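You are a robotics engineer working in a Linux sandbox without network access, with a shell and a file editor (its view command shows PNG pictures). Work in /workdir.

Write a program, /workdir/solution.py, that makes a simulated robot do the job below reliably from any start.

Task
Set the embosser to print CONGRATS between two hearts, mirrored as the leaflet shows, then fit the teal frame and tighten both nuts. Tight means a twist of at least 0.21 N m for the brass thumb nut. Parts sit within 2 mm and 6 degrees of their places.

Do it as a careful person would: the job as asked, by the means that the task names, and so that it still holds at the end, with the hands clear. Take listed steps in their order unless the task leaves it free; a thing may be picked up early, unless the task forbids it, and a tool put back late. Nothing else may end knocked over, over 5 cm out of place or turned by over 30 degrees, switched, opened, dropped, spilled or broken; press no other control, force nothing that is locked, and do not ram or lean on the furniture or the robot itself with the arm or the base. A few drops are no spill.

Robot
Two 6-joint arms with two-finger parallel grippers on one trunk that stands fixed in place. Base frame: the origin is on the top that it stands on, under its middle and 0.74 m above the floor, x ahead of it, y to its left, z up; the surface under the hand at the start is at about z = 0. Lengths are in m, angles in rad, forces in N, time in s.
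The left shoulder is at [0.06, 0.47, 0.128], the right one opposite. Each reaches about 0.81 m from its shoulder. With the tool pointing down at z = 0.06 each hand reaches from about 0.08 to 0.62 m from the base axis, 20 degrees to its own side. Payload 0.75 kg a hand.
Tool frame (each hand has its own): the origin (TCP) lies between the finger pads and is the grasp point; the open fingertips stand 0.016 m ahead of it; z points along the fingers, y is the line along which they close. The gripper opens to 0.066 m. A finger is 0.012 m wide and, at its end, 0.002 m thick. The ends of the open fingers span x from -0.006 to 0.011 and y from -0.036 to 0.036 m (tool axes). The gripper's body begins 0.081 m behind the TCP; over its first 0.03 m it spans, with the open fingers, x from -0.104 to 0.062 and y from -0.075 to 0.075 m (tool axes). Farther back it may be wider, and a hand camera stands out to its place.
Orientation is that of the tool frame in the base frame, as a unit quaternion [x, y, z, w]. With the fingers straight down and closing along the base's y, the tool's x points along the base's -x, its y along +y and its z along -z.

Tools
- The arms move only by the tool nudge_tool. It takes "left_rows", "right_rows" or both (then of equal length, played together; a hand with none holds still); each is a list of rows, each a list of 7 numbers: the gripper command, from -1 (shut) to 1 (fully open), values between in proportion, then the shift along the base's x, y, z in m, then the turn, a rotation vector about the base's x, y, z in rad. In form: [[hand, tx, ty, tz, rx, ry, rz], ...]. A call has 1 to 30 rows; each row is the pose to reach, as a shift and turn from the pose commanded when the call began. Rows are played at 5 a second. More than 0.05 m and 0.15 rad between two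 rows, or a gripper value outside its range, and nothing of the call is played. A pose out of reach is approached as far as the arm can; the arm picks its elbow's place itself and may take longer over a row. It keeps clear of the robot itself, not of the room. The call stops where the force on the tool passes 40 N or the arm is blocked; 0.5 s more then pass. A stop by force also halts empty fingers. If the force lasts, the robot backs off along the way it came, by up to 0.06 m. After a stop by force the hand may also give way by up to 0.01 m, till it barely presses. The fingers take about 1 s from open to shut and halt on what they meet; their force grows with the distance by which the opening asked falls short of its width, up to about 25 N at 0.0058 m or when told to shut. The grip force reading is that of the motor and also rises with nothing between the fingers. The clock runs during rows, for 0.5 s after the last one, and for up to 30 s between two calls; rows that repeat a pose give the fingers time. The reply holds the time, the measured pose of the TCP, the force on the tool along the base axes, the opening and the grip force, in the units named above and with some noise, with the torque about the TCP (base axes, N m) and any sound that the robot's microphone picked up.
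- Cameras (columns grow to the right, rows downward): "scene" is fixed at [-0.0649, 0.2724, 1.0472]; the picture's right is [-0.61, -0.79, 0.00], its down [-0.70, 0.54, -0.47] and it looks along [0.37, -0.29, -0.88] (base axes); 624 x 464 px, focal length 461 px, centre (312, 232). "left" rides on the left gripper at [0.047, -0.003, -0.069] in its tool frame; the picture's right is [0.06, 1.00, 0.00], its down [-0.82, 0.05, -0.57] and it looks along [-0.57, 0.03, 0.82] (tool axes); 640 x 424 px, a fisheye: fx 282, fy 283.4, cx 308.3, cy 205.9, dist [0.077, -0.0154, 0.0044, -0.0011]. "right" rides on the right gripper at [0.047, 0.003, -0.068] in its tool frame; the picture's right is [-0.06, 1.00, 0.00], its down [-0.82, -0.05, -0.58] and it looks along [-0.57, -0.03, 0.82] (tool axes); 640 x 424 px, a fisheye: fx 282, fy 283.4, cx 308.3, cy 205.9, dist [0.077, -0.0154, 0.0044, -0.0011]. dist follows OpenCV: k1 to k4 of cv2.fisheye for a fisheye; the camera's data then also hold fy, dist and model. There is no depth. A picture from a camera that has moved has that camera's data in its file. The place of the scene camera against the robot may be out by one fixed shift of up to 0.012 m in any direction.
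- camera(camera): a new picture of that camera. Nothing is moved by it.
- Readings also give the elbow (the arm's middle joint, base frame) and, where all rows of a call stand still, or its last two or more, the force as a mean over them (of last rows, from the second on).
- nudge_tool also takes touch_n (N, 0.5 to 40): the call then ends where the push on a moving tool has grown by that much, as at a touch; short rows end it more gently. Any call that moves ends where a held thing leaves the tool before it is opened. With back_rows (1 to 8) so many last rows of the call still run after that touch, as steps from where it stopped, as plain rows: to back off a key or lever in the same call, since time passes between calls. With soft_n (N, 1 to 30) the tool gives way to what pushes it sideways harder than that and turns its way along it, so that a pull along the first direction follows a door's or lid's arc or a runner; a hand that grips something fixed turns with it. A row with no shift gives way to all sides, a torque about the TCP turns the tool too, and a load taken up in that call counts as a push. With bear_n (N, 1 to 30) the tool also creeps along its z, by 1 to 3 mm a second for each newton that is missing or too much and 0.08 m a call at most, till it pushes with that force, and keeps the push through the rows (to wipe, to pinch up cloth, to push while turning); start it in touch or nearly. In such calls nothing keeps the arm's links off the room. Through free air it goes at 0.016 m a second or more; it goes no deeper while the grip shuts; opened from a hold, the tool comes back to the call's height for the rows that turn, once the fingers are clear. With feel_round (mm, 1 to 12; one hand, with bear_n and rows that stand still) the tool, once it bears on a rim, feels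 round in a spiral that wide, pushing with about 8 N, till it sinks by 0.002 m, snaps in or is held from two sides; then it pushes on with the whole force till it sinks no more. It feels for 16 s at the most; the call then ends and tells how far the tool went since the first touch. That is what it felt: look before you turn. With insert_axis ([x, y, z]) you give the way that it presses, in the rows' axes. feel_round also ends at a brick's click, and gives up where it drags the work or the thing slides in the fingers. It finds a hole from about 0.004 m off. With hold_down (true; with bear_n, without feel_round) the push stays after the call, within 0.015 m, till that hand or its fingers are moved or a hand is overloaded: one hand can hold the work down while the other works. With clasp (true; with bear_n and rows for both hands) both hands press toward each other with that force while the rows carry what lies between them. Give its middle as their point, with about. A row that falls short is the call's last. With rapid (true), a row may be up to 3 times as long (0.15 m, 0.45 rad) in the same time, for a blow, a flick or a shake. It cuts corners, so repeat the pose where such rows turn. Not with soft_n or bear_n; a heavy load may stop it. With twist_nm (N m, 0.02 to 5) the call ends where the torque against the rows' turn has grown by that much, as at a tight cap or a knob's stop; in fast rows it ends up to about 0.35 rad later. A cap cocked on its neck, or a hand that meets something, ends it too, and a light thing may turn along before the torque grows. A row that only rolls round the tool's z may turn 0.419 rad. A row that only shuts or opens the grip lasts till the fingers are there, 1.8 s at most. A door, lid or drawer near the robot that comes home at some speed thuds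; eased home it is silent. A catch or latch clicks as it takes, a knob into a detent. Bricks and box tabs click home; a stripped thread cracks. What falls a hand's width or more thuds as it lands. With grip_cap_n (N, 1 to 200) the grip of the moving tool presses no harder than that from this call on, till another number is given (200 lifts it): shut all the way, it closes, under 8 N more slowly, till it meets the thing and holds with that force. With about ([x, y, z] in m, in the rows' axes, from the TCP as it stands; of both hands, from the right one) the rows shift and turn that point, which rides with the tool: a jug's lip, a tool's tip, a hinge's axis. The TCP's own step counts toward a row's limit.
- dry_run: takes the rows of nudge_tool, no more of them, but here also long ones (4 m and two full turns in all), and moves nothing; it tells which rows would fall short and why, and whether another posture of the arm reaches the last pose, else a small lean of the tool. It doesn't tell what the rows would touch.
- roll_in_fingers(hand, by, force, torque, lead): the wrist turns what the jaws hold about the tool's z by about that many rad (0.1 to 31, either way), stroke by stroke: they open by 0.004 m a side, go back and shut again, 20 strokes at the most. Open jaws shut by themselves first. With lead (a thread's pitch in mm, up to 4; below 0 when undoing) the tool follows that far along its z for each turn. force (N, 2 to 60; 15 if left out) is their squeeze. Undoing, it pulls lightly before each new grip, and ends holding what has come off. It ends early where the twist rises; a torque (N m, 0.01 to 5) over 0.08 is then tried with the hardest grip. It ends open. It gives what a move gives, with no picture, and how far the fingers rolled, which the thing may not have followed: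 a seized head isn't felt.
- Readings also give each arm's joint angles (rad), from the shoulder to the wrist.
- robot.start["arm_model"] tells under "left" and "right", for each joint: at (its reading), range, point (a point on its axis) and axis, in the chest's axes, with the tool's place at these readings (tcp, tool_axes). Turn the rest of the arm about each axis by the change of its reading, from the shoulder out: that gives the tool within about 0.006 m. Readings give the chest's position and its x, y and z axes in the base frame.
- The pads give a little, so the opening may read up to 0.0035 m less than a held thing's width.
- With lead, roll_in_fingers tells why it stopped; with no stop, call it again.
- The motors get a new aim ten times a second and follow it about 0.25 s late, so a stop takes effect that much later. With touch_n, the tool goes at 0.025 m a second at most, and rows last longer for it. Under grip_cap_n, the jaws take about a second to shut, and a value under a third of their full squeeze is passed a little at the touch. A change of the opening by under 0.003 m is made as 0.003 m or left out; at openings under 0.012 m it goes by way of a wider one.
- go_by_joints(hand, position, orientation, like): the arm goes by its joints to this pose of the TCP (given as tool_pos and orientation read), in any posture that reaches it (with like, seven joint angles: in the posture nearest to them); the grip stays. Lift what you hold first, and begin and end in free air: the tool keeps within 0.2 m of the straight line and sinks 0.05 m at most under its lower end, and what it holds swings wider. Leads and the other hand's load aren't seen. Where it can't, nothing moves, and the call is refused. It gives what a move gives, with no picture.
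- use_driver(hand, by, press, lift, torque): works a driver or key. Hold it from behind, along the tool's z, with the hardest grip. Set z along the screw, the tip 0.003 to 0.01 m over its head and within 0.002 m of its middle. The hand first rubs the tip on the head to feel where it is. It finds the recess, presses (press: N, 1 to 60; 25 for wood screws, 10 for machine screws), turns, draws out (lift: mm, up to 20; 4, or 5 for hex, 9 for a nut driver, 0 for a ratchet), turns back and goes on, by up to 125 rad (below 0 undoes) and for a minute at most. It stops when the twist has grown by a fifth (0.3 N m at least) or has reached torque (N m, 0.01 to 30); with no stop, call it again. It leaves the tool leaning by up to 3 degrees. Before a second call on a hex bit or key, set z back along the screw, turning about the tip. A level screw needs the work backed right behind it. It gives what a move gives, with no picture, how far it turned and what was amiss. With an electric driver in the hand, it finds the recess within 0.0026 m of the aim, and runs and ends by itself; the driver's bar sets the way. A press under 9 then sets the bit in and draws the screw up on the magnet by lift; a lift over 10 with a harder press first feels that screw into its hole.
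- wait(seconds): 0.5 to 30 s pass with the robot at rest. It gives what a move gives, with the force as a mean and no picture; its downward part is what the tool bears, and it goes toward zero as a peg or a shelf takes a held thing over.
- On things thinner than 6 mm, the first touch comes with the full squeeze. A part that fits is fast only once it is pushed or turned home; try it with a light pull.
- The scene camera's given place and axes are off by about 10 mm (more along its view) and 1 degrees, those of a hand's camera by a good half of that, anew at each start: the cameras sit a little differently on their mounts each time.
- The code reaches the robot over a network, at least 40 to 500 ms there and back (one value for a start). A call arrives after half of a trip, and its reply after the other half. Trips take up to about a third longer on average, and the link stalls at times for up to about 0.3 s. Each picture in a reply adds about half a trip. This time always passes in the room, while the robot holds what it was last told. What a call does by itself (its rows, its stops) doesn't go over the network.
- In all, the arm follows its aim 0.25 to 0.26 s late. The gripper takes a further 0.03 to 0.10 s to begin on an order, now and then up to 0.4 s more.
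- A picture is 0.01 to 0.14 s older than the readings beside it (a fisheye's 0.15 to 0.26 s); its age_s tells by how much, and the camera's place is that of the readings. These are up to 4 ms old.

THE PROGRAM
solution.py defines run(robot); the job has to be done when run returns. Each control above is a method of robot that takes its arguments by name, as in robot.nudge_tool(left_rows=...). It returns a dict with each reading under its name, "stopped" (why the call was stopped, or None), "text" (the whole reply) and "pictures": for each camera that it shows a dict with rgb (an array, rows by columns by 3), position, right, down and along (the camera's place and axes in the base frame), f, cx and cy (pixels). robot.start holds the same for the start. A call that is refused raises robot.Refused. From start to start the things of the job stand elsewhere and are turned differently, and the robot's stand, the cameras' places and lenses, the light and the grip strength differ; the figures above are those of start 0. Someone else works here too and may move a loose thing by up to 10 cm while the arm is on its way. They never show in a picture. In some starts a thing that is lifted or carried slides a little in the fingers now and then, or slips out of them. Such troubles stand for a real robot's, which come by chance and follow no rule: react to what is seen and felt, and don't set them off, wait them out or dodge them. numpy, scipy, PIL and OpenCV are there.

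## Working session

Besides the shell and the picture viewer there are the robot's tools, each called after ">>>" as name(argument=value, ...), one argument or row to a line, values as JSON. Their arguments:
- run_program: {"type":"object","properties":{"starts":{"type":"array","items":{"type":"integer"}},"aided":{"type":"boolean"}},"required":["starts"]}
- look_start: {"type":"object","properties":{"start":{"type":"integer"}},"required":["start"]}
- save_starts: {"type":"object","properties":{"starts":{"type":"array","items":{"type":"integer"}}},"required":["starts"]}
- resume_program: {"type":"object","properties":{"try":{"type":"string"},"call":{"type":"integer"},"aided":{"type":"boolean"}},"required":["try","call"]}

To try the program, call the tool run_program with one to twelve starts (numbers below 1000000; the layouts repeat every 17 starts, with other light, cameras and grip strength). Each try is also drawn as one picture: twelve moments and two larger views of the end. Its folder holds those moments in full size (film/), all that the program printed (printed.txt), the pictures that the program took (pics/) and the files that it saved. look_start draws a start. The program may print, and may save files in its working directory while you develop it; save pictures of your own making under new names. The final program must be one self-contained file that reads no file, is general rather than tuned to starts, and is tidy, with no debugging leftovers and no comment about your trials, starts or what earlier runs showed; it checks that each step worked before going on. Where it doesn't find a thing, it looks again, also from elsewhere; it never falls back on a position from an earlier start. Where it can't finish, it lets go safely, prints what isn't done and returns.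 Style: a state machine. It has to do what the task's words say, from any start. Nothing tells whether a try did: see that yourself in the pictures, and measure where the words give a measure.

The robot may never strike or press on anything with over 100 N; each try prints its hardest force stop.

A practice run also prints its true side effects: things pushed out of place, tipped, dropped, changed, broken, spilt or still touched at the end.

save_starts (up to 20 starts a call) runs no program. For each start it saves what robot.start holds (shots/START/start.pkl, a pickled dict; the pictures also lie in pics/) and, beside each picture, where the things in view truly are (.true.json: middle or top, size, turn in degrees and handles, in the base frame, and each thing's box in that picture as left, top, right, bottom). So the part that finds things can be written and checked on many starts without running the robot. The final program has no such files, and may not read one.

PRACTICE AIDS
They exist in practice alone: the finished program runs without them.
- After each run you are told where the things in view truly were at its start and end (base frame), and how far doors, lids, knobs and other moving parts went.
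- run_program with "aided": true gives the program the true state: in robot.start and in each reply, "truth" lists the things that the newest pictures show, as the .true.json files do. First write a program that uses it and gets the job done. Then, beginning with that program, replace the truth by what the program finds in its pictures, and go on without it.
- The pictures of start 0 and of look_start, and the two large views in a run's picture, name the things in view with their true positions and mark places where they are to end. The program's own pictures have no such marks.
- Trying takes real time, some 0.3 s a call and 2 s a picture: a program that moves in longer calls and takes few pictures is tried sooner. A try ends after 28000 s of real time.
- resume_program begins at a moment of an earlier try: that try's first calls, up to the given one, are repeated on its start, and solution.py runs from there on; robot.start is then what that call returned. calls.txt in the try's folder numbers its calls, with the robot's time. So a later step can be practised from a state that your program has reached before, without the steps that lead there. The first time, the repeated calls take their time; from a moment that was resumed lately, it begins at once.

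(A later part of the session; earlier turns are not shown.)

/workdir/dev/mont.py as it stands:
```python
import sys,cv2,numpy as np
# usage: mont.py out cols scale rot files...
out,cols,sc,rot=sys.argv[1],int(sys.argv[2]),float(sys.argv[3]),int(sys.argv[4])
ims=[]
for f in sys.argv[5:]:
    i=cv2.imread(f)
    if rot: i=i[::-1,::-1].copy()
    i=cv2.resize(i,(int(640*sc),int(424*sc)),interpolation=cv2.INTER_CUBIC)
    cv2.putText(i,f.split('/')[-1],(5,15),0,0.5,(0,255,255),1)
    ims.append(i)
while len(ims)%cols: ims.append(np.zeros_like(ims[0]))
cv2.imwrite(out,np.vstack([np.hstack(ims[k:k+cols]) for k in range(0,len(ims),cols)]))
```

>>> run_program(
  starts=[0,4,12],
  aided=true,
)

```text
start 0: the program ran to its end; ended at 178 s after 144 calls; force stops 0; side effects: none; picture: runs/004_start0/film.png
truly, at the start (base frame, m): embosser rail middle [0.312, -0.127, 0.021], turned -89.0 degrees; heart tile middle [0.224, -0.059, 0.013], turned 88.0 degrees; letter c tile middle [0.252, 0.169, 0.013], turned -141.0 degrees; letter o tile middle [0.213, -0.189, 0.013], turned -85.0 degrees; letter n tile middle [0.226, 0.067, 0.013], turned 113.0 degrees; letter g tile middle [0.25, 0.225, 0.013], turned -159.0 degrees; letter r tile middle [0.17, -0.336, 0.013], turned -38.0 degrees; letter a tile middle [0.094, -0.205, 0.013], turned -20.0 degrees; letter t tile middle [0.166, -0.389, 0.013], turned -26.0 degrees; letter s tile middle [0.145, -0.136, 0.013], turned -135.0 degrees; heart tile middle [0.103, 0.011, 0.013], turned -133.0 degrees; clamp frame middle [0.4, -0.142, 0.005], turned -88.0 degrees; brass thumb nut middle [0.292, 0.106, 0.009], turned -1.0 degrees; brass thumb nut middle [0.277, -0.343, 0.009], turned -9.0 degrees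; paper crimper leaflet middle [0.539, 0.475, 0.133], turned -90.0 degrees; hand wheel middle [0.403, 0.475, 0.014], turned 90.0 degrees
truly, at the end (base frame, m): embosser rail middle [0.312, -0.127, 0.021], turned -89.0 degrees; heart tile middle [0.224, -0.059, 0.013], turned 88.0 degrees; letter c tile middle [0.252, 0.169, 0.013], turned -141.0 degrees; letter o tile middle [0.213, -0.189, 0.013], turned -85.0 degrees; letter n tile middle [0.226, 0.067, 0.013], turned 113.0 degrees; letter g tile middle [0.25, 0.225, 0.013], turned -159.0 degrees; letter r tile middle [0.17, -0.336, 0.013], turned -38.0 degrees; letter a tile middle [0.094, -0.205, 0.013], turned -20.0 degrees; letter t tile middle [0.166, -0.389, 0.013], turned -26.0 degrees; letter s tile middle [0.145, -0.136, 0.013], turned -135.0 degrees; heart tile middle [0.103, 0.011, 0.013], turned -133.0 degrees; clamp frame middle [0.4, -0.142, 0.005], turned -88.0 degrees; brass thumb nut middle [0.292, 0.106, 0.009], turned -1.0 degrees; brass thumb nut middle [0.277, -0.343, 0.009], turned -9.0 degrees; letter p tile middle [0.343, -0.35, 0.013], turned -97.0 degrees; brass bush middle [0.317, 0.234, 0.027], turned -90.0 degrees
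 0.7] 0.0431 126.9
move right [ 0.312 -0.127  0.073] err mm [  1.2  26.9 -15. ] [-1.61  0.76 60.45] None [2.7, 2.4, 2.1] 0.0431 127.9
move right [ 0.312  -0.127   0.0715] err mm [  1.2  26.9 -14.5] [-1.61  0.59 60.45] None [2.0, 2.0, 2.4] 0.0431 128.9
move right [ 0.312 -0.127  0.07 ] err mm [  1.3  27.  -13.5] [-1.53  0.51 60.45] None [1.6, 1.8, 3.9] 0.0431 129.9
move right [ 0.312  -0.127   0.0685] err mm [  1.5  27.2 -12.4] [-1.44  0.42 60.45] None [0.2, 0.7, 4.2] 0.0431 131.4
move right [ 0.312 -0.127  0.067] err mm [  1.8  27.6 -11.6] [-1.36  0.34 60.45] None [1.0, 0.0, 3.4] 0.0431 132.4
move right [ 0.312  -0.127   0.0655] err mm [  1.9  27.9 -11.9] [-1.44  0.42 60.45] None [-0.2, 0.1, 2.7] 0.0431 133.4
move right [ 0.312 -0.127  0.064] err mm [  1.6  27.6 -12.5] [-1.44  0.25 60.56] None [0.4, 0.2, 3.3] 0.0431 134.4
move right [ 0.312  -0.127   0.0625] err mm [  1.6  27.7 -12.3] [-1.44  0.42 60.56] None [-0.9, -0.3, 3.3] 0.0431 135.3
move right [ 0.312 -0.127  0.061] err mm [  1.4  27.3 -12.4] [-1.44  0.42 60.56] None [0.6, -0.3, 3.5] 0.0431 136.3
move right [ 0.312 -0.127  0.064] err mm [  0.9  26.3 -16. ] [-1.61  0.59 60.56] None [-0.4, -1.3, 1.4] 0.0431 137.8
move right [ 0.312 -0.127  0.067] err mm [ -0.4  24.9 -19. ] [-1.78  1.1  60.56] None [-0.6, -0.8, -2.0] 0.0431 138.8
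move right [ 0.312 -0.127  0.07 ] err mm [ -0.9  23.9 -21.7] [-2.04  1.53 60.56] None [-1.1, -3.6, -2.6] 0.0431 139.8
wait [0.3113, -0.1027, 0.0488]
wait [0.3115, -0.1023, 0.0491]
wait [0.3116, -0.102, 0.0494]
move right [ 0.3 -0.4  0.2] err mm [  1.2  30.9 -12.8] [ 0.24 -0.12 60.1 ] None [5.1, 3.6, 0.7] 0.0661 152.4
move left [0.28 0.15 0.2 ] err mm [-0.7  2.9 -0.6] [ 1.15 -0.34 -0.11] None [-3.6, 7.9, -3.6] 0.0661 155.0
move left [0.262 0.073 0.12 ] err mm [-0.7  5.2  0.2] [ 1.26 -0.46 -0.11] None [-3.8, 9.4, -1.3] 0.0661 157.5
move left [0.312 0.033 0.08 ] err mm [-4.2  2.6 -1.8] [ 1.26 -0.46  0.  ] None [-5.4, 8.1, -0.5] 0.0661 159.8
move left [0.312 0.033 0.08 ] err mm [-2.9  0.6 -1.9] [ 0.34 -0.39  0.33] None [0.9, -2.9, 2.5] 0.0661 162.8
move left [0.312 0.033 0.08 ] err mm [-3.9  0.1 -2.9] [-0.08  0.57  0.16] None [0.1, -0.9, 0.7] 0.0661 165.9
move left [0.292 0.043 0.08 ] err mm [  0.7   3.2 -10.5] [1.15 1.72 0.69] None [5.7, -10.2, -1.7] 0.0661 168.9
move left [0.232 0.073 0.06 ] err mm [ 0.1  2.9 -7.6] [ 0.77  0.05 -0.03] None [4.5, -9.3, -1.8] 0.0661 173.2
move left [0.292 0.043 0.08 ] err mm [-4.9  3.  -3.4] [ 1.94 -0.19 -0.8 ] None [-4.7, 9.4, -1.6] 0.0661 177.4

start 4: the program ran to its end; ended at 149 s after 144 calls; force stops 0; side effects: none; picture: runs/004_start4/film.png
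truly, at the start (base frame, m): embosser rail middle [0.306, -0.111, 0.021], turned -90.0 degrees; heart tile middle [0.17, -0.013, 0.013], turned -70.0 degrees; letter c tile middle [0.346, -0.506, 0.013], turned -105.0 degrees; letter o tile middle [0.116, -0.335, 0.013], turned 176.0 degrees; letter n tile middle [0.225, -0.216, 0.013], turned -37.0 degrees; letter g tile middle [0.425, 0.165, 0.013], turned 170.0 degrees; letter r tile middle [0.13, -0.266, 0.013], turned -7.0 degrees; letter a tile middle [0.215, -0.166, 0.013], turned 62.0 degrees; letter t tile middle [0.231, -0.328, 0.013], turned 167.0 degrees; letter s tile middle [0.169, -0.069, 0.013], turned -146.0 degrees; heart tile middle [0.306, 0.117, 0.013], turned -130.0 degrees; clamp frame middle [0.393, -0.145, 0.005], turned -90.0 degrees; brass thumb nut middle [0.376, 0.089, 0.009], turned 16.0 degrees; brass thumb nut middle [0.285, -0.368, 0.009], turned 85.0 degrees; paper crimper leaflet middle [0.539, 0.475, 0.133], turned -90.0 degrees; hand wheel middle [0.403, 0.475, 0.014], turned 90.0 degrees
truly, at the end (base frame, m): embosser rail middle [0.306, -0.111, 0.021], turned -90.0 degrees; heart tile middle [0.177, -0.009, 0.013], turned -69.0 degrees; letter c tile middle [0.346, -0.506, 0.013], turned -105.0 degrees; letter o tile middle [0.116, -0.335, 0.013], turned 176.0 degrees; letter n tile middle [0.225, -0.216, 0.013], turned -37.0 degrees; letter g tile middle [0.425, 0.165, 0.013], turned 170.0 degrees; letter r tile middle [0.13, -0.266, 0.013], turned -7.0 degrees; letter a tile middle [0.215, -0.166, 0.013], turned 62.0 degrees; letter t tile middle [0.231, -0.328, 0.013], turned 167.0 degrees; letter s tile middle [0.169, -0.069, 0.013], turned -146.0 degrees; heart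 tile middle [0.306, 0.117, 0.013], turned -130.0 degrees; clamp frame middle [0.393, -0.145, 0.005], turned -90.0 degrees; brass thumb nut middle [0.376, 0.089, 0.009], turned 16.0 degrees; brass thumb nut middle [0.285, -0.368, 0.009], turned 85.0 degrees; letter p tile middle [0.343, -0.35, 0.013], turned -97.0 degrees; brass bush middle [0.317, 0.234, 0.027], turned -90.0 degrees
 3.4, 0.0] 0.0429 104.8
move right [ 0.306 -0.111  0.073] err mm [  1.4  29.2 -18.1] [-1.45  0.94 62.23] None [1.9, 1.6, 1.3] 0.0429 105.7
move right [ 0.306  -0.111   0.0715] err mm [  1.6  30.  -16.8] [-1.28  0.77 62.23] None [0.3, -0.1, 2.2] 0.0429 106.5
move right [ 0.306 -0.111  0.07 ] err mm [  2.1  30.6 -15.7] [-1.28  0.43 62.23] None [0.8, 1.6, 2.3] 0.0429 107.3
move right [ 0.306  -0.111   0.0685] err mm [  1.8  30.1 -15.4] [-1.28  0.43 62.23] None [1.5, 1.1, 1.8] 0.0429 108.3
move right [ 0.306 -0.111  0.067] err mm [  2.   30.9 -15.2] [-1.19  0.34 62.23] None [1.8, 0.3, 3.4] 0.0429 109.1
move right [ 0.306  -0.111   0.0655] err mm [  1.8  30.4 -15.4] [-1.28  0.43 62.23] None [0.4, -0.4, 3.4] 0.0429 110.0
move right [ 0.306 -0.111  0.064] err mm [  1.9  30.7 -15.5] [-1.28  0.6  62.23] None [-0.2, 0.0, 1.7] 0.0429 110.8
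move right [ 0.306  -0.111   0.0625] err mm [  2.   30.8 -15. ] [-1.19  0.34 62.23] None [1.6, 1.5, 2.7] 0.0429 111.6
move right [ 0.306 -0.111  0.061] err mm [  1.6  30.8 -15.3] [-1.28  0.6  62.23] None [-0.4, -2.0, 1.7] 0.0429 112.4
move right [ 0.306 -0.111  0.064] err mm [  1.3  29.7 -18.5] [-1.45  0.94 62.23] None [-0.6, -2.9, 0.8] 0.0429 113.4
move right [ 0.306 -0.111  0.067] err mm [  0.6  28.8 -21.5] [-1.53  1.19 62.23] None [-1.7, -3.6, -0.9] 0.0429 114.2
move right [ 0.306 -0.111  0.07 ] err mm [ -0.2  27.7 -24.5] [-1.79  1.45 62.23] None [-2.3, -4.6, -2.3] 0.0429 115.1
wait [0.306, -0.0829, 0.0465]
wait [0.3061, -0.0827, 0.0468]
wait [0.306, -0.0826, 0.0471]
move right [ 0.3 -0.4  0.2] err mm [  2.5  34.  -16.6] [ 0.24  0.24 62.42] None [5.4, 3.4, 0.4] 0.0659 126.8
move left [0.28 0.15 0.2 ] err mm [-0.8  2.6 -1.2] [ 1.15 -0.23 -0.34] None [-3.7, 7.1, -3.4] 0.0659 129.2
move left [0.256 0.089 0.12 ] err mm [2.6 2.2 1.7] [ 0.57 -0.69 -0.34] None [1.0, 1.3, 2.8] 0.0659 131.2
move left [0.306 0.049 0.08 ] err mm [-2.3  3.  -2.9] [ 1.15 -0.46 -0.23] None [-6.4, 8.6, -1.5] 0.0659 133.0
move left [0.306 0.049 0.08 ] err mm [-1.7  0.3 -3. ] [ 0.23 -0.34 -0.13] None [0.5, -2.9, 2.9] 0.0659 135.6
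move left [0.306 0.049 0.08 ] err mm [-1.9  0.6 -3.2] [-0.08  0.57 -0.  ] None [0.5, -2.1, 0.7] 0.0659 138.2
move left [0.286 0.059 0.08 ] err mm [  2.6   2.8 -10.2] [1.11 1.82 0.54] None [6.2, -10.3, -0.6] 0.0659 140.8
move left [0.226 0.089 0.06 ] err mm [ 2.2  2.2 -5.8] [ 0.66  0.1  -0.03] None [5.0, -9.3, -1.4] 0.0659 144.6
move left [0.286 0.059 0.08 ] err mm [-2.2  2.6 -2. ] [ 1.73 -0.28 -0.69] None [-5.4, 9.5, -1.3] 0.0659 148.4

start 12: the program ran to its end; ended at 194 s after 144 calls; force stops 0; side effects: none; picture: runs/004_start12/film.png
truly, at the start (base frame, m): embosser rail middle [0.364, -0.134, 0.021], turned -88.0 degrees; heart tile middle [0.26, -0.012, 0.013], turned 3.0 degrees; letter c tile middle [0.175, -0.258, 0.013], turned 53.0 degrees; letter o tile middle [0.555, -0.422, 0.013], turned 34.0 degrees; letter n tile middle [0.374, 0.08, 0.013], turned 173.0 degrees; letter g tile middle [0.189, -0.122, 0.013], turned 48.0 degrees; letter r tile middle [0.266, -0.43, 0.013], turned 4.0 degrees; letter a tile middle [0.269, -0.334, 0.013], turned -88.0 degrees; letter t tile middle [0.501, -0.475, 0.013], turned -98.0 degrees; letter s tile middle [0.271, 0.053, 0.013], turned -75.0 degrees; heart tile middle [0.134, -0.084, 0.013], turned 167.0 degrees; clamp frame middle [0.443, -0.145, 0.005], turned -90.0 degrees; brass thumb nut middle [0.441, 0.108, 0.009], turned 105.0 degrees; brass thumb nut middle [0.336, -0.405, 0.009], turned -100.0 degrees; letter p tile middle [0.393, -0.35, 0.013], turned -97.0 degrees; letter e tile middle [0.238, -0.265, 0.013], turned -86.0 degrees
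truly, at the end (base frame, m): embosser rail middle [0.364, -0.134, 0.021], turned -88.0 degrees; heart tile middle [0.26, -0.012, 0.013], turned 3.0 degrees; letter c tile middle [0.175, -0.258, 0.013], turned 53.0 degrees; letter o tile middle [0.555, -0.422, 0.013], turned 34.0 degrees; letter n tile middle [0.374, 0.08, 0.013], turned 173.0 degrees; letter g tile middle [0.189, -0.122, 0.013], turned 48.0 degrees; letter r tile middle [0.266, -0.43, 0.013], turned 4.0 degrees; letter a tile middle [0.269, -0.334, 0.013], turned -88.0 degrees; letter t tile middle [0.501, -0.475, 0.013], turned -98.0 degrees; letter s tile middle [0.271, 0.053, 0.013], turned -75.0 degrees; heart tile middle [0.134, -0.084, 0.013], turned 167.0 degrees; clamp frame middle [0.443, -0.145, 0.005], turned -90.0 degrees; brass thumb nut middle [0.441, 0.108, 0.009], turned 105.0 degrees; brass thumb nut middle [0.336, -0.405, 0.009], turned -100.0 degrees; letter p tile middle [0.393, -0.35, 0.013], turned -97.0 degrees; brass bush middle [0.367, 0.234, 0.027], turned -90.0 degrees
.8  11.6 -10.7] [-1.68  1.01 53.52] None [0.9, 0.2, 2.0] 0.0429 138.9
move right [ 0.364 -0.134  0.073] err mm [ 2.1 12.1 -9.4] [-1.51  0.84 53.52] None [1.8, 0.7, 2.9] 0.0429 139.9
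move right [ 0.364  -0.134   0.0715] err mm [ 2.4 12.5 -7.8] [-1.51  0.67 53.53] None [0.6, -0.2, 1.9] 0.0429 141.0
move right [ 0.364 -0.134  0.07 ] err mm [ 3.  13.3 -6.7] [-1.51  0.5  53.53] None [2.5, 1.9, 3.0] 0.0429 142.1
move right [ 0.364  -0.134   0.0685] err mm [ 3.  13.4 -5.6] [-1.51  0.5  53.53] None [1.1, 2.0, 2.8] 0.0429 143.8
move right [ 0.364 -0.134  0.067] err mm [ 3.2 13.6 -6. ] [-1.51  0.34 53.53] None [2.0, 1.3, 3.0] 0.0429 144.8
move right [ 0.364  -0.134   0.0655] err mm [ 2.8 13.7 -5.2] [-1.51  0.34 53.53] None [1.7, 0.9, 3.3] 0.0429 145.9
move right [ 0.364 -0.134  0.064] err mm [ 3.1 14.  -5.4] [-1.51  0.34 53.53] None [1.2, 0.8, 4.0] 0.0429 147.0
move right [ 0.364  -0.134   0.0625] err mm [ 3.1 13.8 -5.5] [-1.51  0.34 53.53] None [1.8, 0.5, 3.7] 0.0429 148.1
move right [ 0.364 -0.134  0.061] err mm [ 2.7 14.  -5.7] [-1.51  0.34 53.53] None [2.1, 0.7, 2.5] 0.0429 149.1
move right [ 0.364 -0.134  0.064] err mm [ 1.8 12.8 -8.9] [-1.6   0.76 53.52] None [0.9, 0.1, 0.9] 0.0429 150.8
move right [ 0.364 -0.134  0.067] err mm [  0.9  11.6 -12.1] [-1.76  1.09 53.52] None [-0.1, 0.2, -0.1] 0.0429 151.9
move right [ 0.364 -0.134  0.07 ] err mm [ -0.4  10.5 -14.9] [-1.93  1.6  53.48] None [-1.6, -3.4, -2.6] 0.0429 153.1
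wait [0.3637, -0.1232, 0.0556]
wait [0.3639, -0.1229, 0.0561]
wait [0.3639, -0.1227, 0.0564]
move right [ 0.3 -0.4  0.2] err mm [ 2.1 16.5 -6.2] [ 0.36 -0.24 52.87] None [5.7, 4.1, 2.7] 0.066 166.3
move left [0.28 0.15 0.2 ] err mm [-2.2  5.3  4.9] [-0.11  0.11  0.11] None [-4.1, 7.6, -3.4] 0.066 169.0
move left [0.314 0.066 0.12 ] err mm [-1.6  5.6  3.4] [0.   0.11 0.23] None [-6.4, 9.9, -1.8] 0.066 171.8
move left [0.364 0.026 0.08 ] err mm [-4.8  3.9  2.4] [-0.11  0.11  0.23] None [-8.2, 12.0, -2.3] 0.066 174.3
move left [0.364 0.026 0.08 ] err mm [-4.4  2.7  2.3] [-0.09  1.28 -0.28] None [-3.7, 4.6, 1.2] 0.066 177.5
move left [0.364 0.026 0.08 ] err mm [-4.5  2.7  2.1] [0.41 2.03 0.16] None [-10.1, 12.4, -2.5] 0.066 180.8
move left [0.344 0.036 0.08 ] err mm [-0.2  4.3 -7. ] [2.31 2.82 0.58] None [8.3, -12.2, 0.1] 0.066 184.0
move left [0.284 0.066 0.06 ] err mm [-0.2  4.1 -2.2] [ 0.27  1.25 -0.03] None [6.0, -10.6, -0.7] 0.066 188.5
move left [0.344 0.036 0.08 ] err mm [-5.5  3.4  2.1] [ 0.86 -0.88 -0.44] None [-7.9, 10.8, -1.2] 0.066 192.9
```

```bash
cd /workdir; ls runs; cat runs/004_start0/printed.txt
```

```text
002_start1
003_start0
004_start0
004_start12
004_start4
move left [0.28 0.33 0.25] err mm [1.6 0.4 0.4] [ 0.57 -0.34  0.  ] None [6.3, -1.4, 4.4] 0.0661 2.5
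move right [ 0.312 -0.127  0.2  ] err mm [-4.9 -1.3 -2.2] [-0.69  0.11  0.34] None [-5.6, -7.0, -2.1] 0.0661 5.7
move right [ 0.232 -0.227  0.14 ] err mm [-1.2 -0.2 -1.7] [-0.69  0.    0.11] None [5.9, 5.7, -0.3] 0.0661 8.5
move right [ 0.312 -0.127  0.09 ] err mm [-5.1 -2.2 -3.6] [-0.57 -0.11  0.  ] None [-5.7, -7.1, -1.5] 0.0661 11.2
move right [ 0.312 -0.257  0.075] err mm [-2.6  1.7 -2.2] [-0.57  0.34 -0.11] None [5.5, 5.0, -1.3] 0.0661 13.8
move right [ 0.312 -0.207  0.08 ] err mm [-2.2 -4.6 -1.3] [-1.28 -0.09 -0.18] None [-4.8, -5.9, -0.1] 0.0661 16.9
move right [ 0.312 -0.217  0.06 ] err mm [-2.5  0.2  2.6] [-1.38  0.24  0.49] None [0.3, -0.3, 2.1] 0.0661 19.9
move right [ 0.312 -0.217  0.1  ] err mm [-5.2 -2.9 -8.2] [-2.67  1.38  0.32] None [-0.3, 0.2, -5.0] 0.0661 22.0
move right [ 0.312 -0.127  0.06 ] err mm [-3.5 -6.2 -1.5] [-2.11  0.65  0.16] None [-3.3, -6.0, 0.3] 0.0661 24.4
move right [ 0.312 -0.037  0.06 ] err mm [-1.2 -5.2 -3.1] [-2.19  0.41  0.16] None [-4.7, -9.9, -1.0] 0.0661 26.9
move right [ 0.312 -0.127  0.1  ] err mm [ -1.7  29.4 -22.6] [-2.35  1.77 16.24] None [5.9, 10.0, -0.5] 0.0661 29.1
move right [ 0.312 -0.127  0.1  ] err mm [ -1.4  28.9 -22.5] [-1.32  2.88 60.81] None [5.6, 7.9, -1.3] 0.0661 30.6
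move right [ 0.262 -0.177  0.12 ] err mm [  2.1  26.8 -18.1] [-1.7   1.19 59.72] None [2.8, 4.2, -1.3] 0.0661 34.9
move right [ 0.312 -0.077  0.09 ] err mm [  0.6  24.1 -16.1] [-0.36  0.   59.59] None [-2.0, -5.1, 1.2] 0.0661 39.1
move right [ 0.312 -0.127  0.1  ] err mm [ -0.4  28.2 -22.5] [-0.11  1.52 60.2 ] None [5.5, 10.0, -0.5] 0.0661 42.2
move right [ 0.312 -0.077  0.07 ] err mm [  1.6  24.  -17.1] [ 0.25  1.44 59.51] None [-5.5, -10.2, -0.4] 0.0661 45.2
move right [ 0.312 -0.227  0.07 ] err mm [ -1.1  28.4 -18.8] [ 0.42  1.78 60.09] None [5.0, 6.4, -1.1] 0.0661 48.1
move right [ 0.312 -0.307  0.07 ] err mm [ -2.4  29.5 -16.8] [ 0.76  1.61 60.09] None [6.3, 5.8, -2.5] 0.0661 50.3
move right [ 0.192 -0.247  0.06 ] err mm [  2.1  26.  -13.3] [-0.24  0.   60.41] None [3.0, 4.1, -1.6] 0.0661 54.6
move right [ 0.192 -0.077  0.06 ] err mm [  1.6  23.7 -16.4] [-0.6   0.12 60.41] None [-1.4, -8.7, 0.6] 0.0661 57.5
move right [ 0.312 -0.127  0.07 ] err mm [ -1.7  25.6 -15.1] [-1.61  0.93 60.67] None [-3.9, -7.0, 0.0] 0.0661 61.7
move right [ 0.312 -0.127  0.07 ] err mm [ -0.7  26.9 -15.1] [-1.44  0.59 60.56] None [-1.1, -0.4, 1.5] 0.0501 63.3
move right [ 0.312 -0.127  0.07 ] err mm [ -1.1  26.1 -14.9] [-1.61  0.76 60.45] None [-2.9, -4.5, 0.1] 0.033 65.3
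move right [ 0.312 -0.127  0.07 ] err mm [ -1.3  25.7 -14.5] [-1.7   1.02 60.45] None [-4.4, -7.4, -0.8] 0.0179 67.5
move right [ 0.312 -0.127  0.07 ] err mm [ -0.8  26.7 -15. ] [-1.53  0.68 60.45] None [-0.2, -1.1, 0.7] 0.0101 69.5
move right [ 0.312 -0.127  0.07 ] err mm [ -0.8  26.5 -15.1] [-1.53  0.85 60.45] None [-3.9, -3.4, 0.8] 0.0431 71.8
move right [ 0.3135 -0.127   0.07  ] err mm [ -2.4  26.3 -15.3] [-1.61  0.93 60.45] None [-4.7, -6.6, -0.1] 0.0431 72.8
move right [ 0.315 -0.127  0.07 ] err mm [ -2.9  26.1 -14.8] [-1.7   1.02 60.45] None [-5.5, -6.3, -0.5] 0.0431 73.8
move right [ 0.3165 -0.127   0.07  ] err mm [ -3.1  26.6 -15.3] [-1.7   1.02 60.45] None [-5.4, -7.1, 0.1] 0.0431 74.8
move right [ 0.318 -0.127  0.07 ] err mm [ -3.5  26.1 -15.3] [-1.61  0.93 60.45] None [-5.6, -7.6, 0.1] 0.0431 75.8
move right [ 0.3195 -0.127   0.07  ] err mm [ -2.8  25.9 -15.9] [-1.7   1.02 60.45] None [-4.9, -7.0, -0.3] 0.0431 76.8
move right [ 0.321 -0.127  0.07 ] err mm [ -3.   26.4 -15.9] [-1.61  0.93 60.45] None [-6.7, -7.4, -0.1] 0.0431 77.8
move right [ 0.3195 -0.127   0.07  ] err mm [ -1.3  26.5 -15.8] [-1.61  0.93 60.45] None [-3.0, -4.9, -0.2] 0.0431 79.2
move right [ 0.318 -0.127  0.07 ] err mm [  0.2  26.6 -15.8] [-1.61  0.93 60.45] None [-1.5, -0.9, 0.6] 0.0431 80.2
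move right [ 0.3165 -0.127   0.07  ] err mm [  1.7  26.6 -15.8] [-1.7   1.02 60.45] None [1.7, 1.8, 2.3] 0.0431 81.2
move right [ 0.315 -0.127  0.07 ] err mm [  2.8  26.  -16.9] [-1.7   1.02 60.45] None [3.6, 3.4, -0.1] 0.0431 82.2
move right [ 0.3135 -0.127   0.07  ] err mm [  2.7  26.  -18.2] [-1.7   1.02 60.45] None [4.1, 5.0, 0.5] 0.0431 83.2
move right [ 0.312 -0.127  0.07 ] err mm [  2.5  25.6 -19.3] [-1.78  1.27 60.45] None [4.8, 6.0, 0.4] 0.0431 84.2
move right [ 0.3105 -0.127   0.07  ] err mm [  2.9  25.4 -20.2] [-1.87  1.36 60.45] None [5.4, 6.4, -0.5] 0.0431 85.7
move right [ 0.309 -0.127  0.07 ] err mm [  2.7  24.7 -21.7] [-2.04  1.53 60.45] None [5.5, 7.5, -0.7] 0.0431 86.7
move right [ 0.3075 -0.127   0.07  ] err mm [  2.4  25.4 -22. ] [-2.04  1.53 60.45] None [6.3, 8.1, -1.8] 0.0431 87.7
move right [ 0.306 -0.127  0.07 ] err mm [  1.6  25.  -23.9] [-2.04  1.7  60.44] None [6.6, 8.9, -2.4] 0.0431 88.7
move right [ 0.3045 -0.127   0.07  ] err mm [  2.4  24.9 -23.2] [-2.04  1.53 60.45] None [6.8, 8.6, -1.6] 0.0431 89.7
move right [ 0.303 -0.127  0.07 ] err mm [  2.9  24.7 -22.9] [-2.04  1.53 60.45] None [7.0, 8.1, -1.7] 0.0431 90.7
move right [ 0.306 -0.127  0.07 ] err mm [ -0.6  24.6 -23.4] [-2.04  1.53 60.45] None [2.5, 3.5, -3.0] 0.0431 92.1
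move right [ 0.309 -0.127  0.07 ] err mm [ -3.6  24.7 -22.6] [-2.04  1.7  60.44] None [-2.2, -2.0, -2.9] 0.0431 93.1
move right [ 0.312 -0.127  0.07 ] err mm [ -3.1  25.  -19.7] [-1.95  1.44 60.34] None [-4.0, -3.9, -2.2] 0.0431 94.2
move right [ 0.312  -0.1255  0.07  ] err mm [ -2.1  25.2 -17.5] [-1.78  1.27 60.34] None [-4.1, -5.5, -1.6] 0.0431 95.7
move right [ 0.312 -0.124  0.07 ] err mm [ -1.3  24.6 -16.4] [-1.87  1.02 60.45] None [-5.0, -8.1, -0.4] 0.0431 96.7
move right [ 0.312  -0.1225  0.07  ] err mm [ -0.3  24.4 -15.9] [-1.78  0.93 60.45] None [-5.9, -7.1, -0.1] 0.0431 97.7
move right [ 0.312 -0.121  0.07 ] err mm [  0.5  24.4 -15.5] [-1.78  0.93 60.45] None [-5.6, -8.6, -0.1] 0.0431 98.7
move right [ 0.312  -0.1195  0.07  ] err mm [  1.3  24.3 -15.1] [-1.7   0.85 60.34] None [-4.6, -8.0, -0.5] 0.0431 99.7
move right [ 0.312 -0.118  0.07 ] err mm [  1.5  23.8 -15.8] [-1.7   0.85 60.45] None [-4.2, -8.2, -0.6] 0.0431 100.7
move right [ 0.312  -0.1195  0.07  ] err mm [  1.6  25.5 -15.8] [-1.7   0.85 60.45] None [-1.1, -2.3, 1.4] 0.0431 102.1
move right [ 0.312 -0.121  0.07 ] err mm [  1.7  27.3 -15.9] [-1.61  0.76 60.45] None [1.7, 1.3, 1.8] 0.0431 103.1
move right [ 0.312  -0.1225  0.07  ] err mm [  1.   27.7 -17.1] [-1.78  0.93 60.45] None [1.9, 4.4, 1.5] 0.0431 104.1
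move right [ 0.312 -0.124  0.07 ] err mm [  0.6  28.2 -18.5] [-1.78  0.93 60.45] None [3.4, 5.3, 0.8] 0.0431 105.1
move right [ 0.312  -0.1255  0.07  ] err mm [ -0.5  28.6 -19.7] [-1.78  1.27 60.45] None [3.6, 6.8, -0.6] 0.0431 106.1
move right [ 0.312 -0.127  0.07 ] err mm [ -0.6  28.5 -21.5] [-1.95  1.44 60.34] None [4.2, 8.5, -1.5] 0.0431 107.1
move right [ 0.312  -0.1285  0.07  ] err mm [ -1.   27.6 -23.3] [-1.95  1.61 60.33] None [5.0, 9.2, -2.0] 0.0431 108.6
move right [ 0.312 -0.13   0.07 ] err mm [ -1.3  27.5 -23.4] [-1.95  1.61 60.33] None [5.0, 10.4, -2.0] 0.0431 109.6
move right [ 0.312  -0.1315  0.07  ] err mm [ -1.5  28.1 -22.7] [-1.95  1.61 60.33] None [5.0, 9.1, -1.8] 0.0431 110.6
move right [ 0.312 -0.133  0.07 ] err mm [ -0.7  27.8 -23.4] [-1.95  1.61 60.33] None [4.7, 9.0, -2.5] 0.0431 111.6
move right [ 0.312  -0.1345  0.07  ] err mm [ -1.7  27.8 -23. ] [-1.95  1.61 60.33] None [6.1, 9.9, -3.0] 0.0431 112.6
move right [ 0.312 -0.136  0.07 ] err mm [ -1.5  28.2 -22.3] [-1.95  1.61 60.45] None [4.7, 8.7, -2.1] 0.0431 113.6
move right [ 0.312 -0.133  0.07 ] err mm [ -1.4  25.1 -22.2] [-1.95  1.61 60.45] None [-0.4, -0.2, -2.5] 0.0431 115.0
move right [ 0.312 -0.13   0.07 ] err mm [ -0.4  23.7 -20.3] [-1.87  1.36 60.45] None [-4.2, -5.5, -2.1] 0.0431 116.0
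move right [ 0.312 -0.127  0.07 ] err mm [  0.2  23.6 -17.3] [-1.87  1.02 60.45] None [-4.3, -8.1, -1.1] 0.0431 117.0
move right [ 0.312  -0.127   0.0715] err mm [  0.   24.3 -17.5] [-1.87  1.02 60.45] None [-4.8, -7.0, 0.1] 0.0431 118.5
move right [ 0.312 -0.127  0.073] err mm [  0.3  24.7 -17.9] [-1.87  1.02 60.45] None [-4.3, -7.4, -0.4] 0.0431 119.5
move right [ 0.312  -0.127   0.0745] err mm [  0.2  24.6 -19.3] [-1.78  1.1  60.45] None [-2.1, -4.4, -0.8] 0.0431 120.5
move right [ 0.312 -0.127  0.076] err mm [ -0.5  23.8 -20.5] [-1.95  1.44 60.45] None [-2.0, -4.6, -2.0] 0.0431 121.5
move right [ 0.312  -0.127   0.0775] err mm [ -0.6  23.8 -21.5] [-2.04  1.53 60.45] None [-2.4, -4.5, -1.9] 0.0431 122.5
move right [ 0.312 -0.127  0.079] err mm [ -0.3  24.3 -21. ] [-2.04  1.53 60.45] None [-3.0, -3.7, -2.4] 0.0431 123.5
move right [ 0.312  -0.127   0.0775] err mm [ -0.2  24.5 -19.3] [-2.04  1.53 60.45] None [-0.9, -1.6, -1.5] 0.0431 124.9
move right [ 0.312 -0.127  0.076] err mm [  0.3  25.4 -17.9] [-1.78  1.27 60.45] None [-0.4, -1.2, -0.3] 0.0431 125.9
move right [ 0.312  -0.127   0.0745] err mm [  0.9  26.2 -16.4] [-1.87  1.02 60.45] None [1.9, 3.2, 0.7] 0.0431 126.9
move right [ 0.312 -0.127  0.073] err mm [  1.2  26.9 -15. ] [-1.61  0.76 60.45] None [2.7, 2.4, 2.1] 0.0431 127.9
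move right [ 0.312  -0.127   0.0715] err mm [  1.2  26.9 -14.5] [-1.61  0.59 60.45] None [2.0, 2.0, 2.4] 0.0431 128.9
move right [ 0.312 -0.127  0.07 ] err mm [  1.3  27.  -13.5] [-1.53  0.51 60.45] None [1.6, 1.8, 3.9] 0.0431 129.9
move right [ 0.312  -0.127   0.0685] err mm [  1.5  27.2 -12.4] [-1.44  0.42 60.45] None [0.2, 0.7, 4.2] 0.0431 131.4
move right [ 0.312 -0.127  0.067] err mm [  1.8  27.6 -11.6] [-1.36  0.34 60.45] None [1.0, 0.0, 3.4] 0.0431 132.4
move right [ 0.312  -0.127   0.0655] err mm [  1.9  27.9 -11.9] [-1.44  0.42 60.45] None [-0.2, 0.1, 2.7] 0.0431 133.4
move right [ 0.312 -0.127  0.064] err mm [  1.6  27.6 -12.5] [-1.44  0.25 60.56] None [0.4, 0.2, 3.3] 0.0431 134.4
move right [ 0.312  -0.127   0.0625] err mm [  1.6  27.7 -12.3] [-1.44  0.42 60.56] None [-0.9, -0.3, 3.3] 0.0431 135.3
move right [ 0.312 -0.127  0.061] err mm [  1.4  27.3 -12.4] [-1.44  0.42 60.56] None [0.6, -0.3, 3.5] 0.0431 136.3
move right [ 0.312 -0.127  0.064] err mm [  0.9  26.3 -16. ] [-1.61  0.59 60.56] None [-0.4, -1.3, 1.4] 0.0431 137.8
move right [ 0.312 -0.127  0.067] err mm [ -0.4  24.9 -19. ] [-1.78  1.1  60.56] None [-0.6, -0.8, -2.0] 0.0431 138.8
move right [ 0.312 -0.127  0.07 ] err mm [ -0.9  23.9 -21.7] [-2.04  1.53 60.56] None [-1.1, -3.6, -2.6] 0.0431 139.8
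wait [0.3113, -0.1027, 0.0488]
wait [0.3115, -0.1023, 0.0491]
wait [0.3116, -0.102, 0.0494]
move right [ 0.3 -0.4  0.2] err mm [  1.2  30.9 -12.8] [ 0.24 -0.12 60.1 ] None [5.1, 3.6, 0.7] 0.0661 152.4
move left [0.28 0.15 0.2 ] err mm [-0.7  2.9 -0.6] [ 1.15 -0.34 -0.11] None [-3.6, 7.9, -3.6] 0.0661 155.0
move left [0.262 0.073 0.12 ] err mm [-0.7  5.2  0.2] [ 1.26 -0.46 -0.11] None [-3.8, 9.4, -1.3] 0.0661 157.5
move left [0.312 0.033 0.08 ] err mm [-4.2  2.6 -1.8] [ 1.26 -0.46  0.  ] None [-5.4, 8.1, -0.5] 0.0661 159.8
move left [0.312 0.033 0.08 ] err mm [-2.9  0.6 -1.9] [ 0.34 -0.39  0.33] None [0.9, -2.9, 2.5] 0.0661 162.8
move left [0.312 0.033 0.08 ] err mm [-3.9  0.1 -2.9] [-0.08  0.57  0.16] None [0.1, -0.9, 0.7] 0.0661 165.9
move left [0.292 0.043 0.08 ] err mm [  0.7   3.2 -10.5] [1.15 1.72 0.69] None [5.7, -10.2, -1.7] 0.0661 168.9
move left [0.232 0.073 0.06 ] err mm [ 0.1  2.9 -7.6] [ 0.77  0.05 -0.03] None [4.5, -9.3, -1.8] 0.0661 173.2
move left [0.292 0.043 0.08 ] err mm [-4.9  3.  -3.4] [ 1.94 -0.19 -0.8 ] None [-4.7, 9.4, -1.6] 0.0661 177.4
```

```bash
cd /workdir; ls runs/004_start0/pics/*.png | tr '\n' ' '; python3 dev/mont.py dev/a.png 4 0.75 0 $(ls runs/004_start0/pics/*right.png | sed -n 2,25p)
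```

```text
runs/004_start0/pics/000_left.png runs/004_start0/pics/000_right.png runs/004_start0/pics/000_scene.png runs/004_start0/pics/004_right.png runs/004_start0/pics/006_right.png runs/004_start0/pics/009_right.png runs/004_start0/pics/011_right.png runs/004_start0/pics/014_right.png runs/004_start0/pics/016_right.png runs/004_start0/pics/019_right.png runs/004_start0/pics/021_right.png runs/004_start0/pics/023_right.png runs/004_start0/pics/026_right.png runs/004_start0/pics/028_right.png runs/004_start0/pics/031_right.png runs/004_start0/pics/033_right.png runs/004_start0/pics/036_right.png runs/004_start0/pics/038_right.png runs/004_start0/pics/041_right.png runs/004_start0/pics/043_right.png runs/004_start0/pics/046_right.png runs/004_start0/pics/048_right.png runs/004_start0/pics/052_right.png runs/004_start0/pics/054_right.png runs/004_start0/pics/057_right.png runs/004_start0/pics/059_right.png runs/004_start0/pics/068_right.png runs/004_start0/pics/077_right.png runs/004_start0/pics/085_right.png runs/004_start0/pics/090_right.png runs/004_start0/pics/098_right.png runs/004_start0/pics/106_right.png runs/004_start0/pics/114_right.png runs/004_start0/pics/118_right.png runs/004_start0/pics/126_right.png runs/004_start0/pics/134_right.png runs/004_start0/pics/142_right.png runs/004_start0/pics/147_right.png runs/004_start0/pics/154_left.png runs/004_start0/pics/157_left.png runs/004_start0/pics/159_left.png runs/004_start0/pics/161_left.png runs/004_start0/pics/164_left.png runs/004_start0/pics/166_left.png runs/004_start0/pics/168_left.png runs/004_start0/pics/171_left.png 
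```

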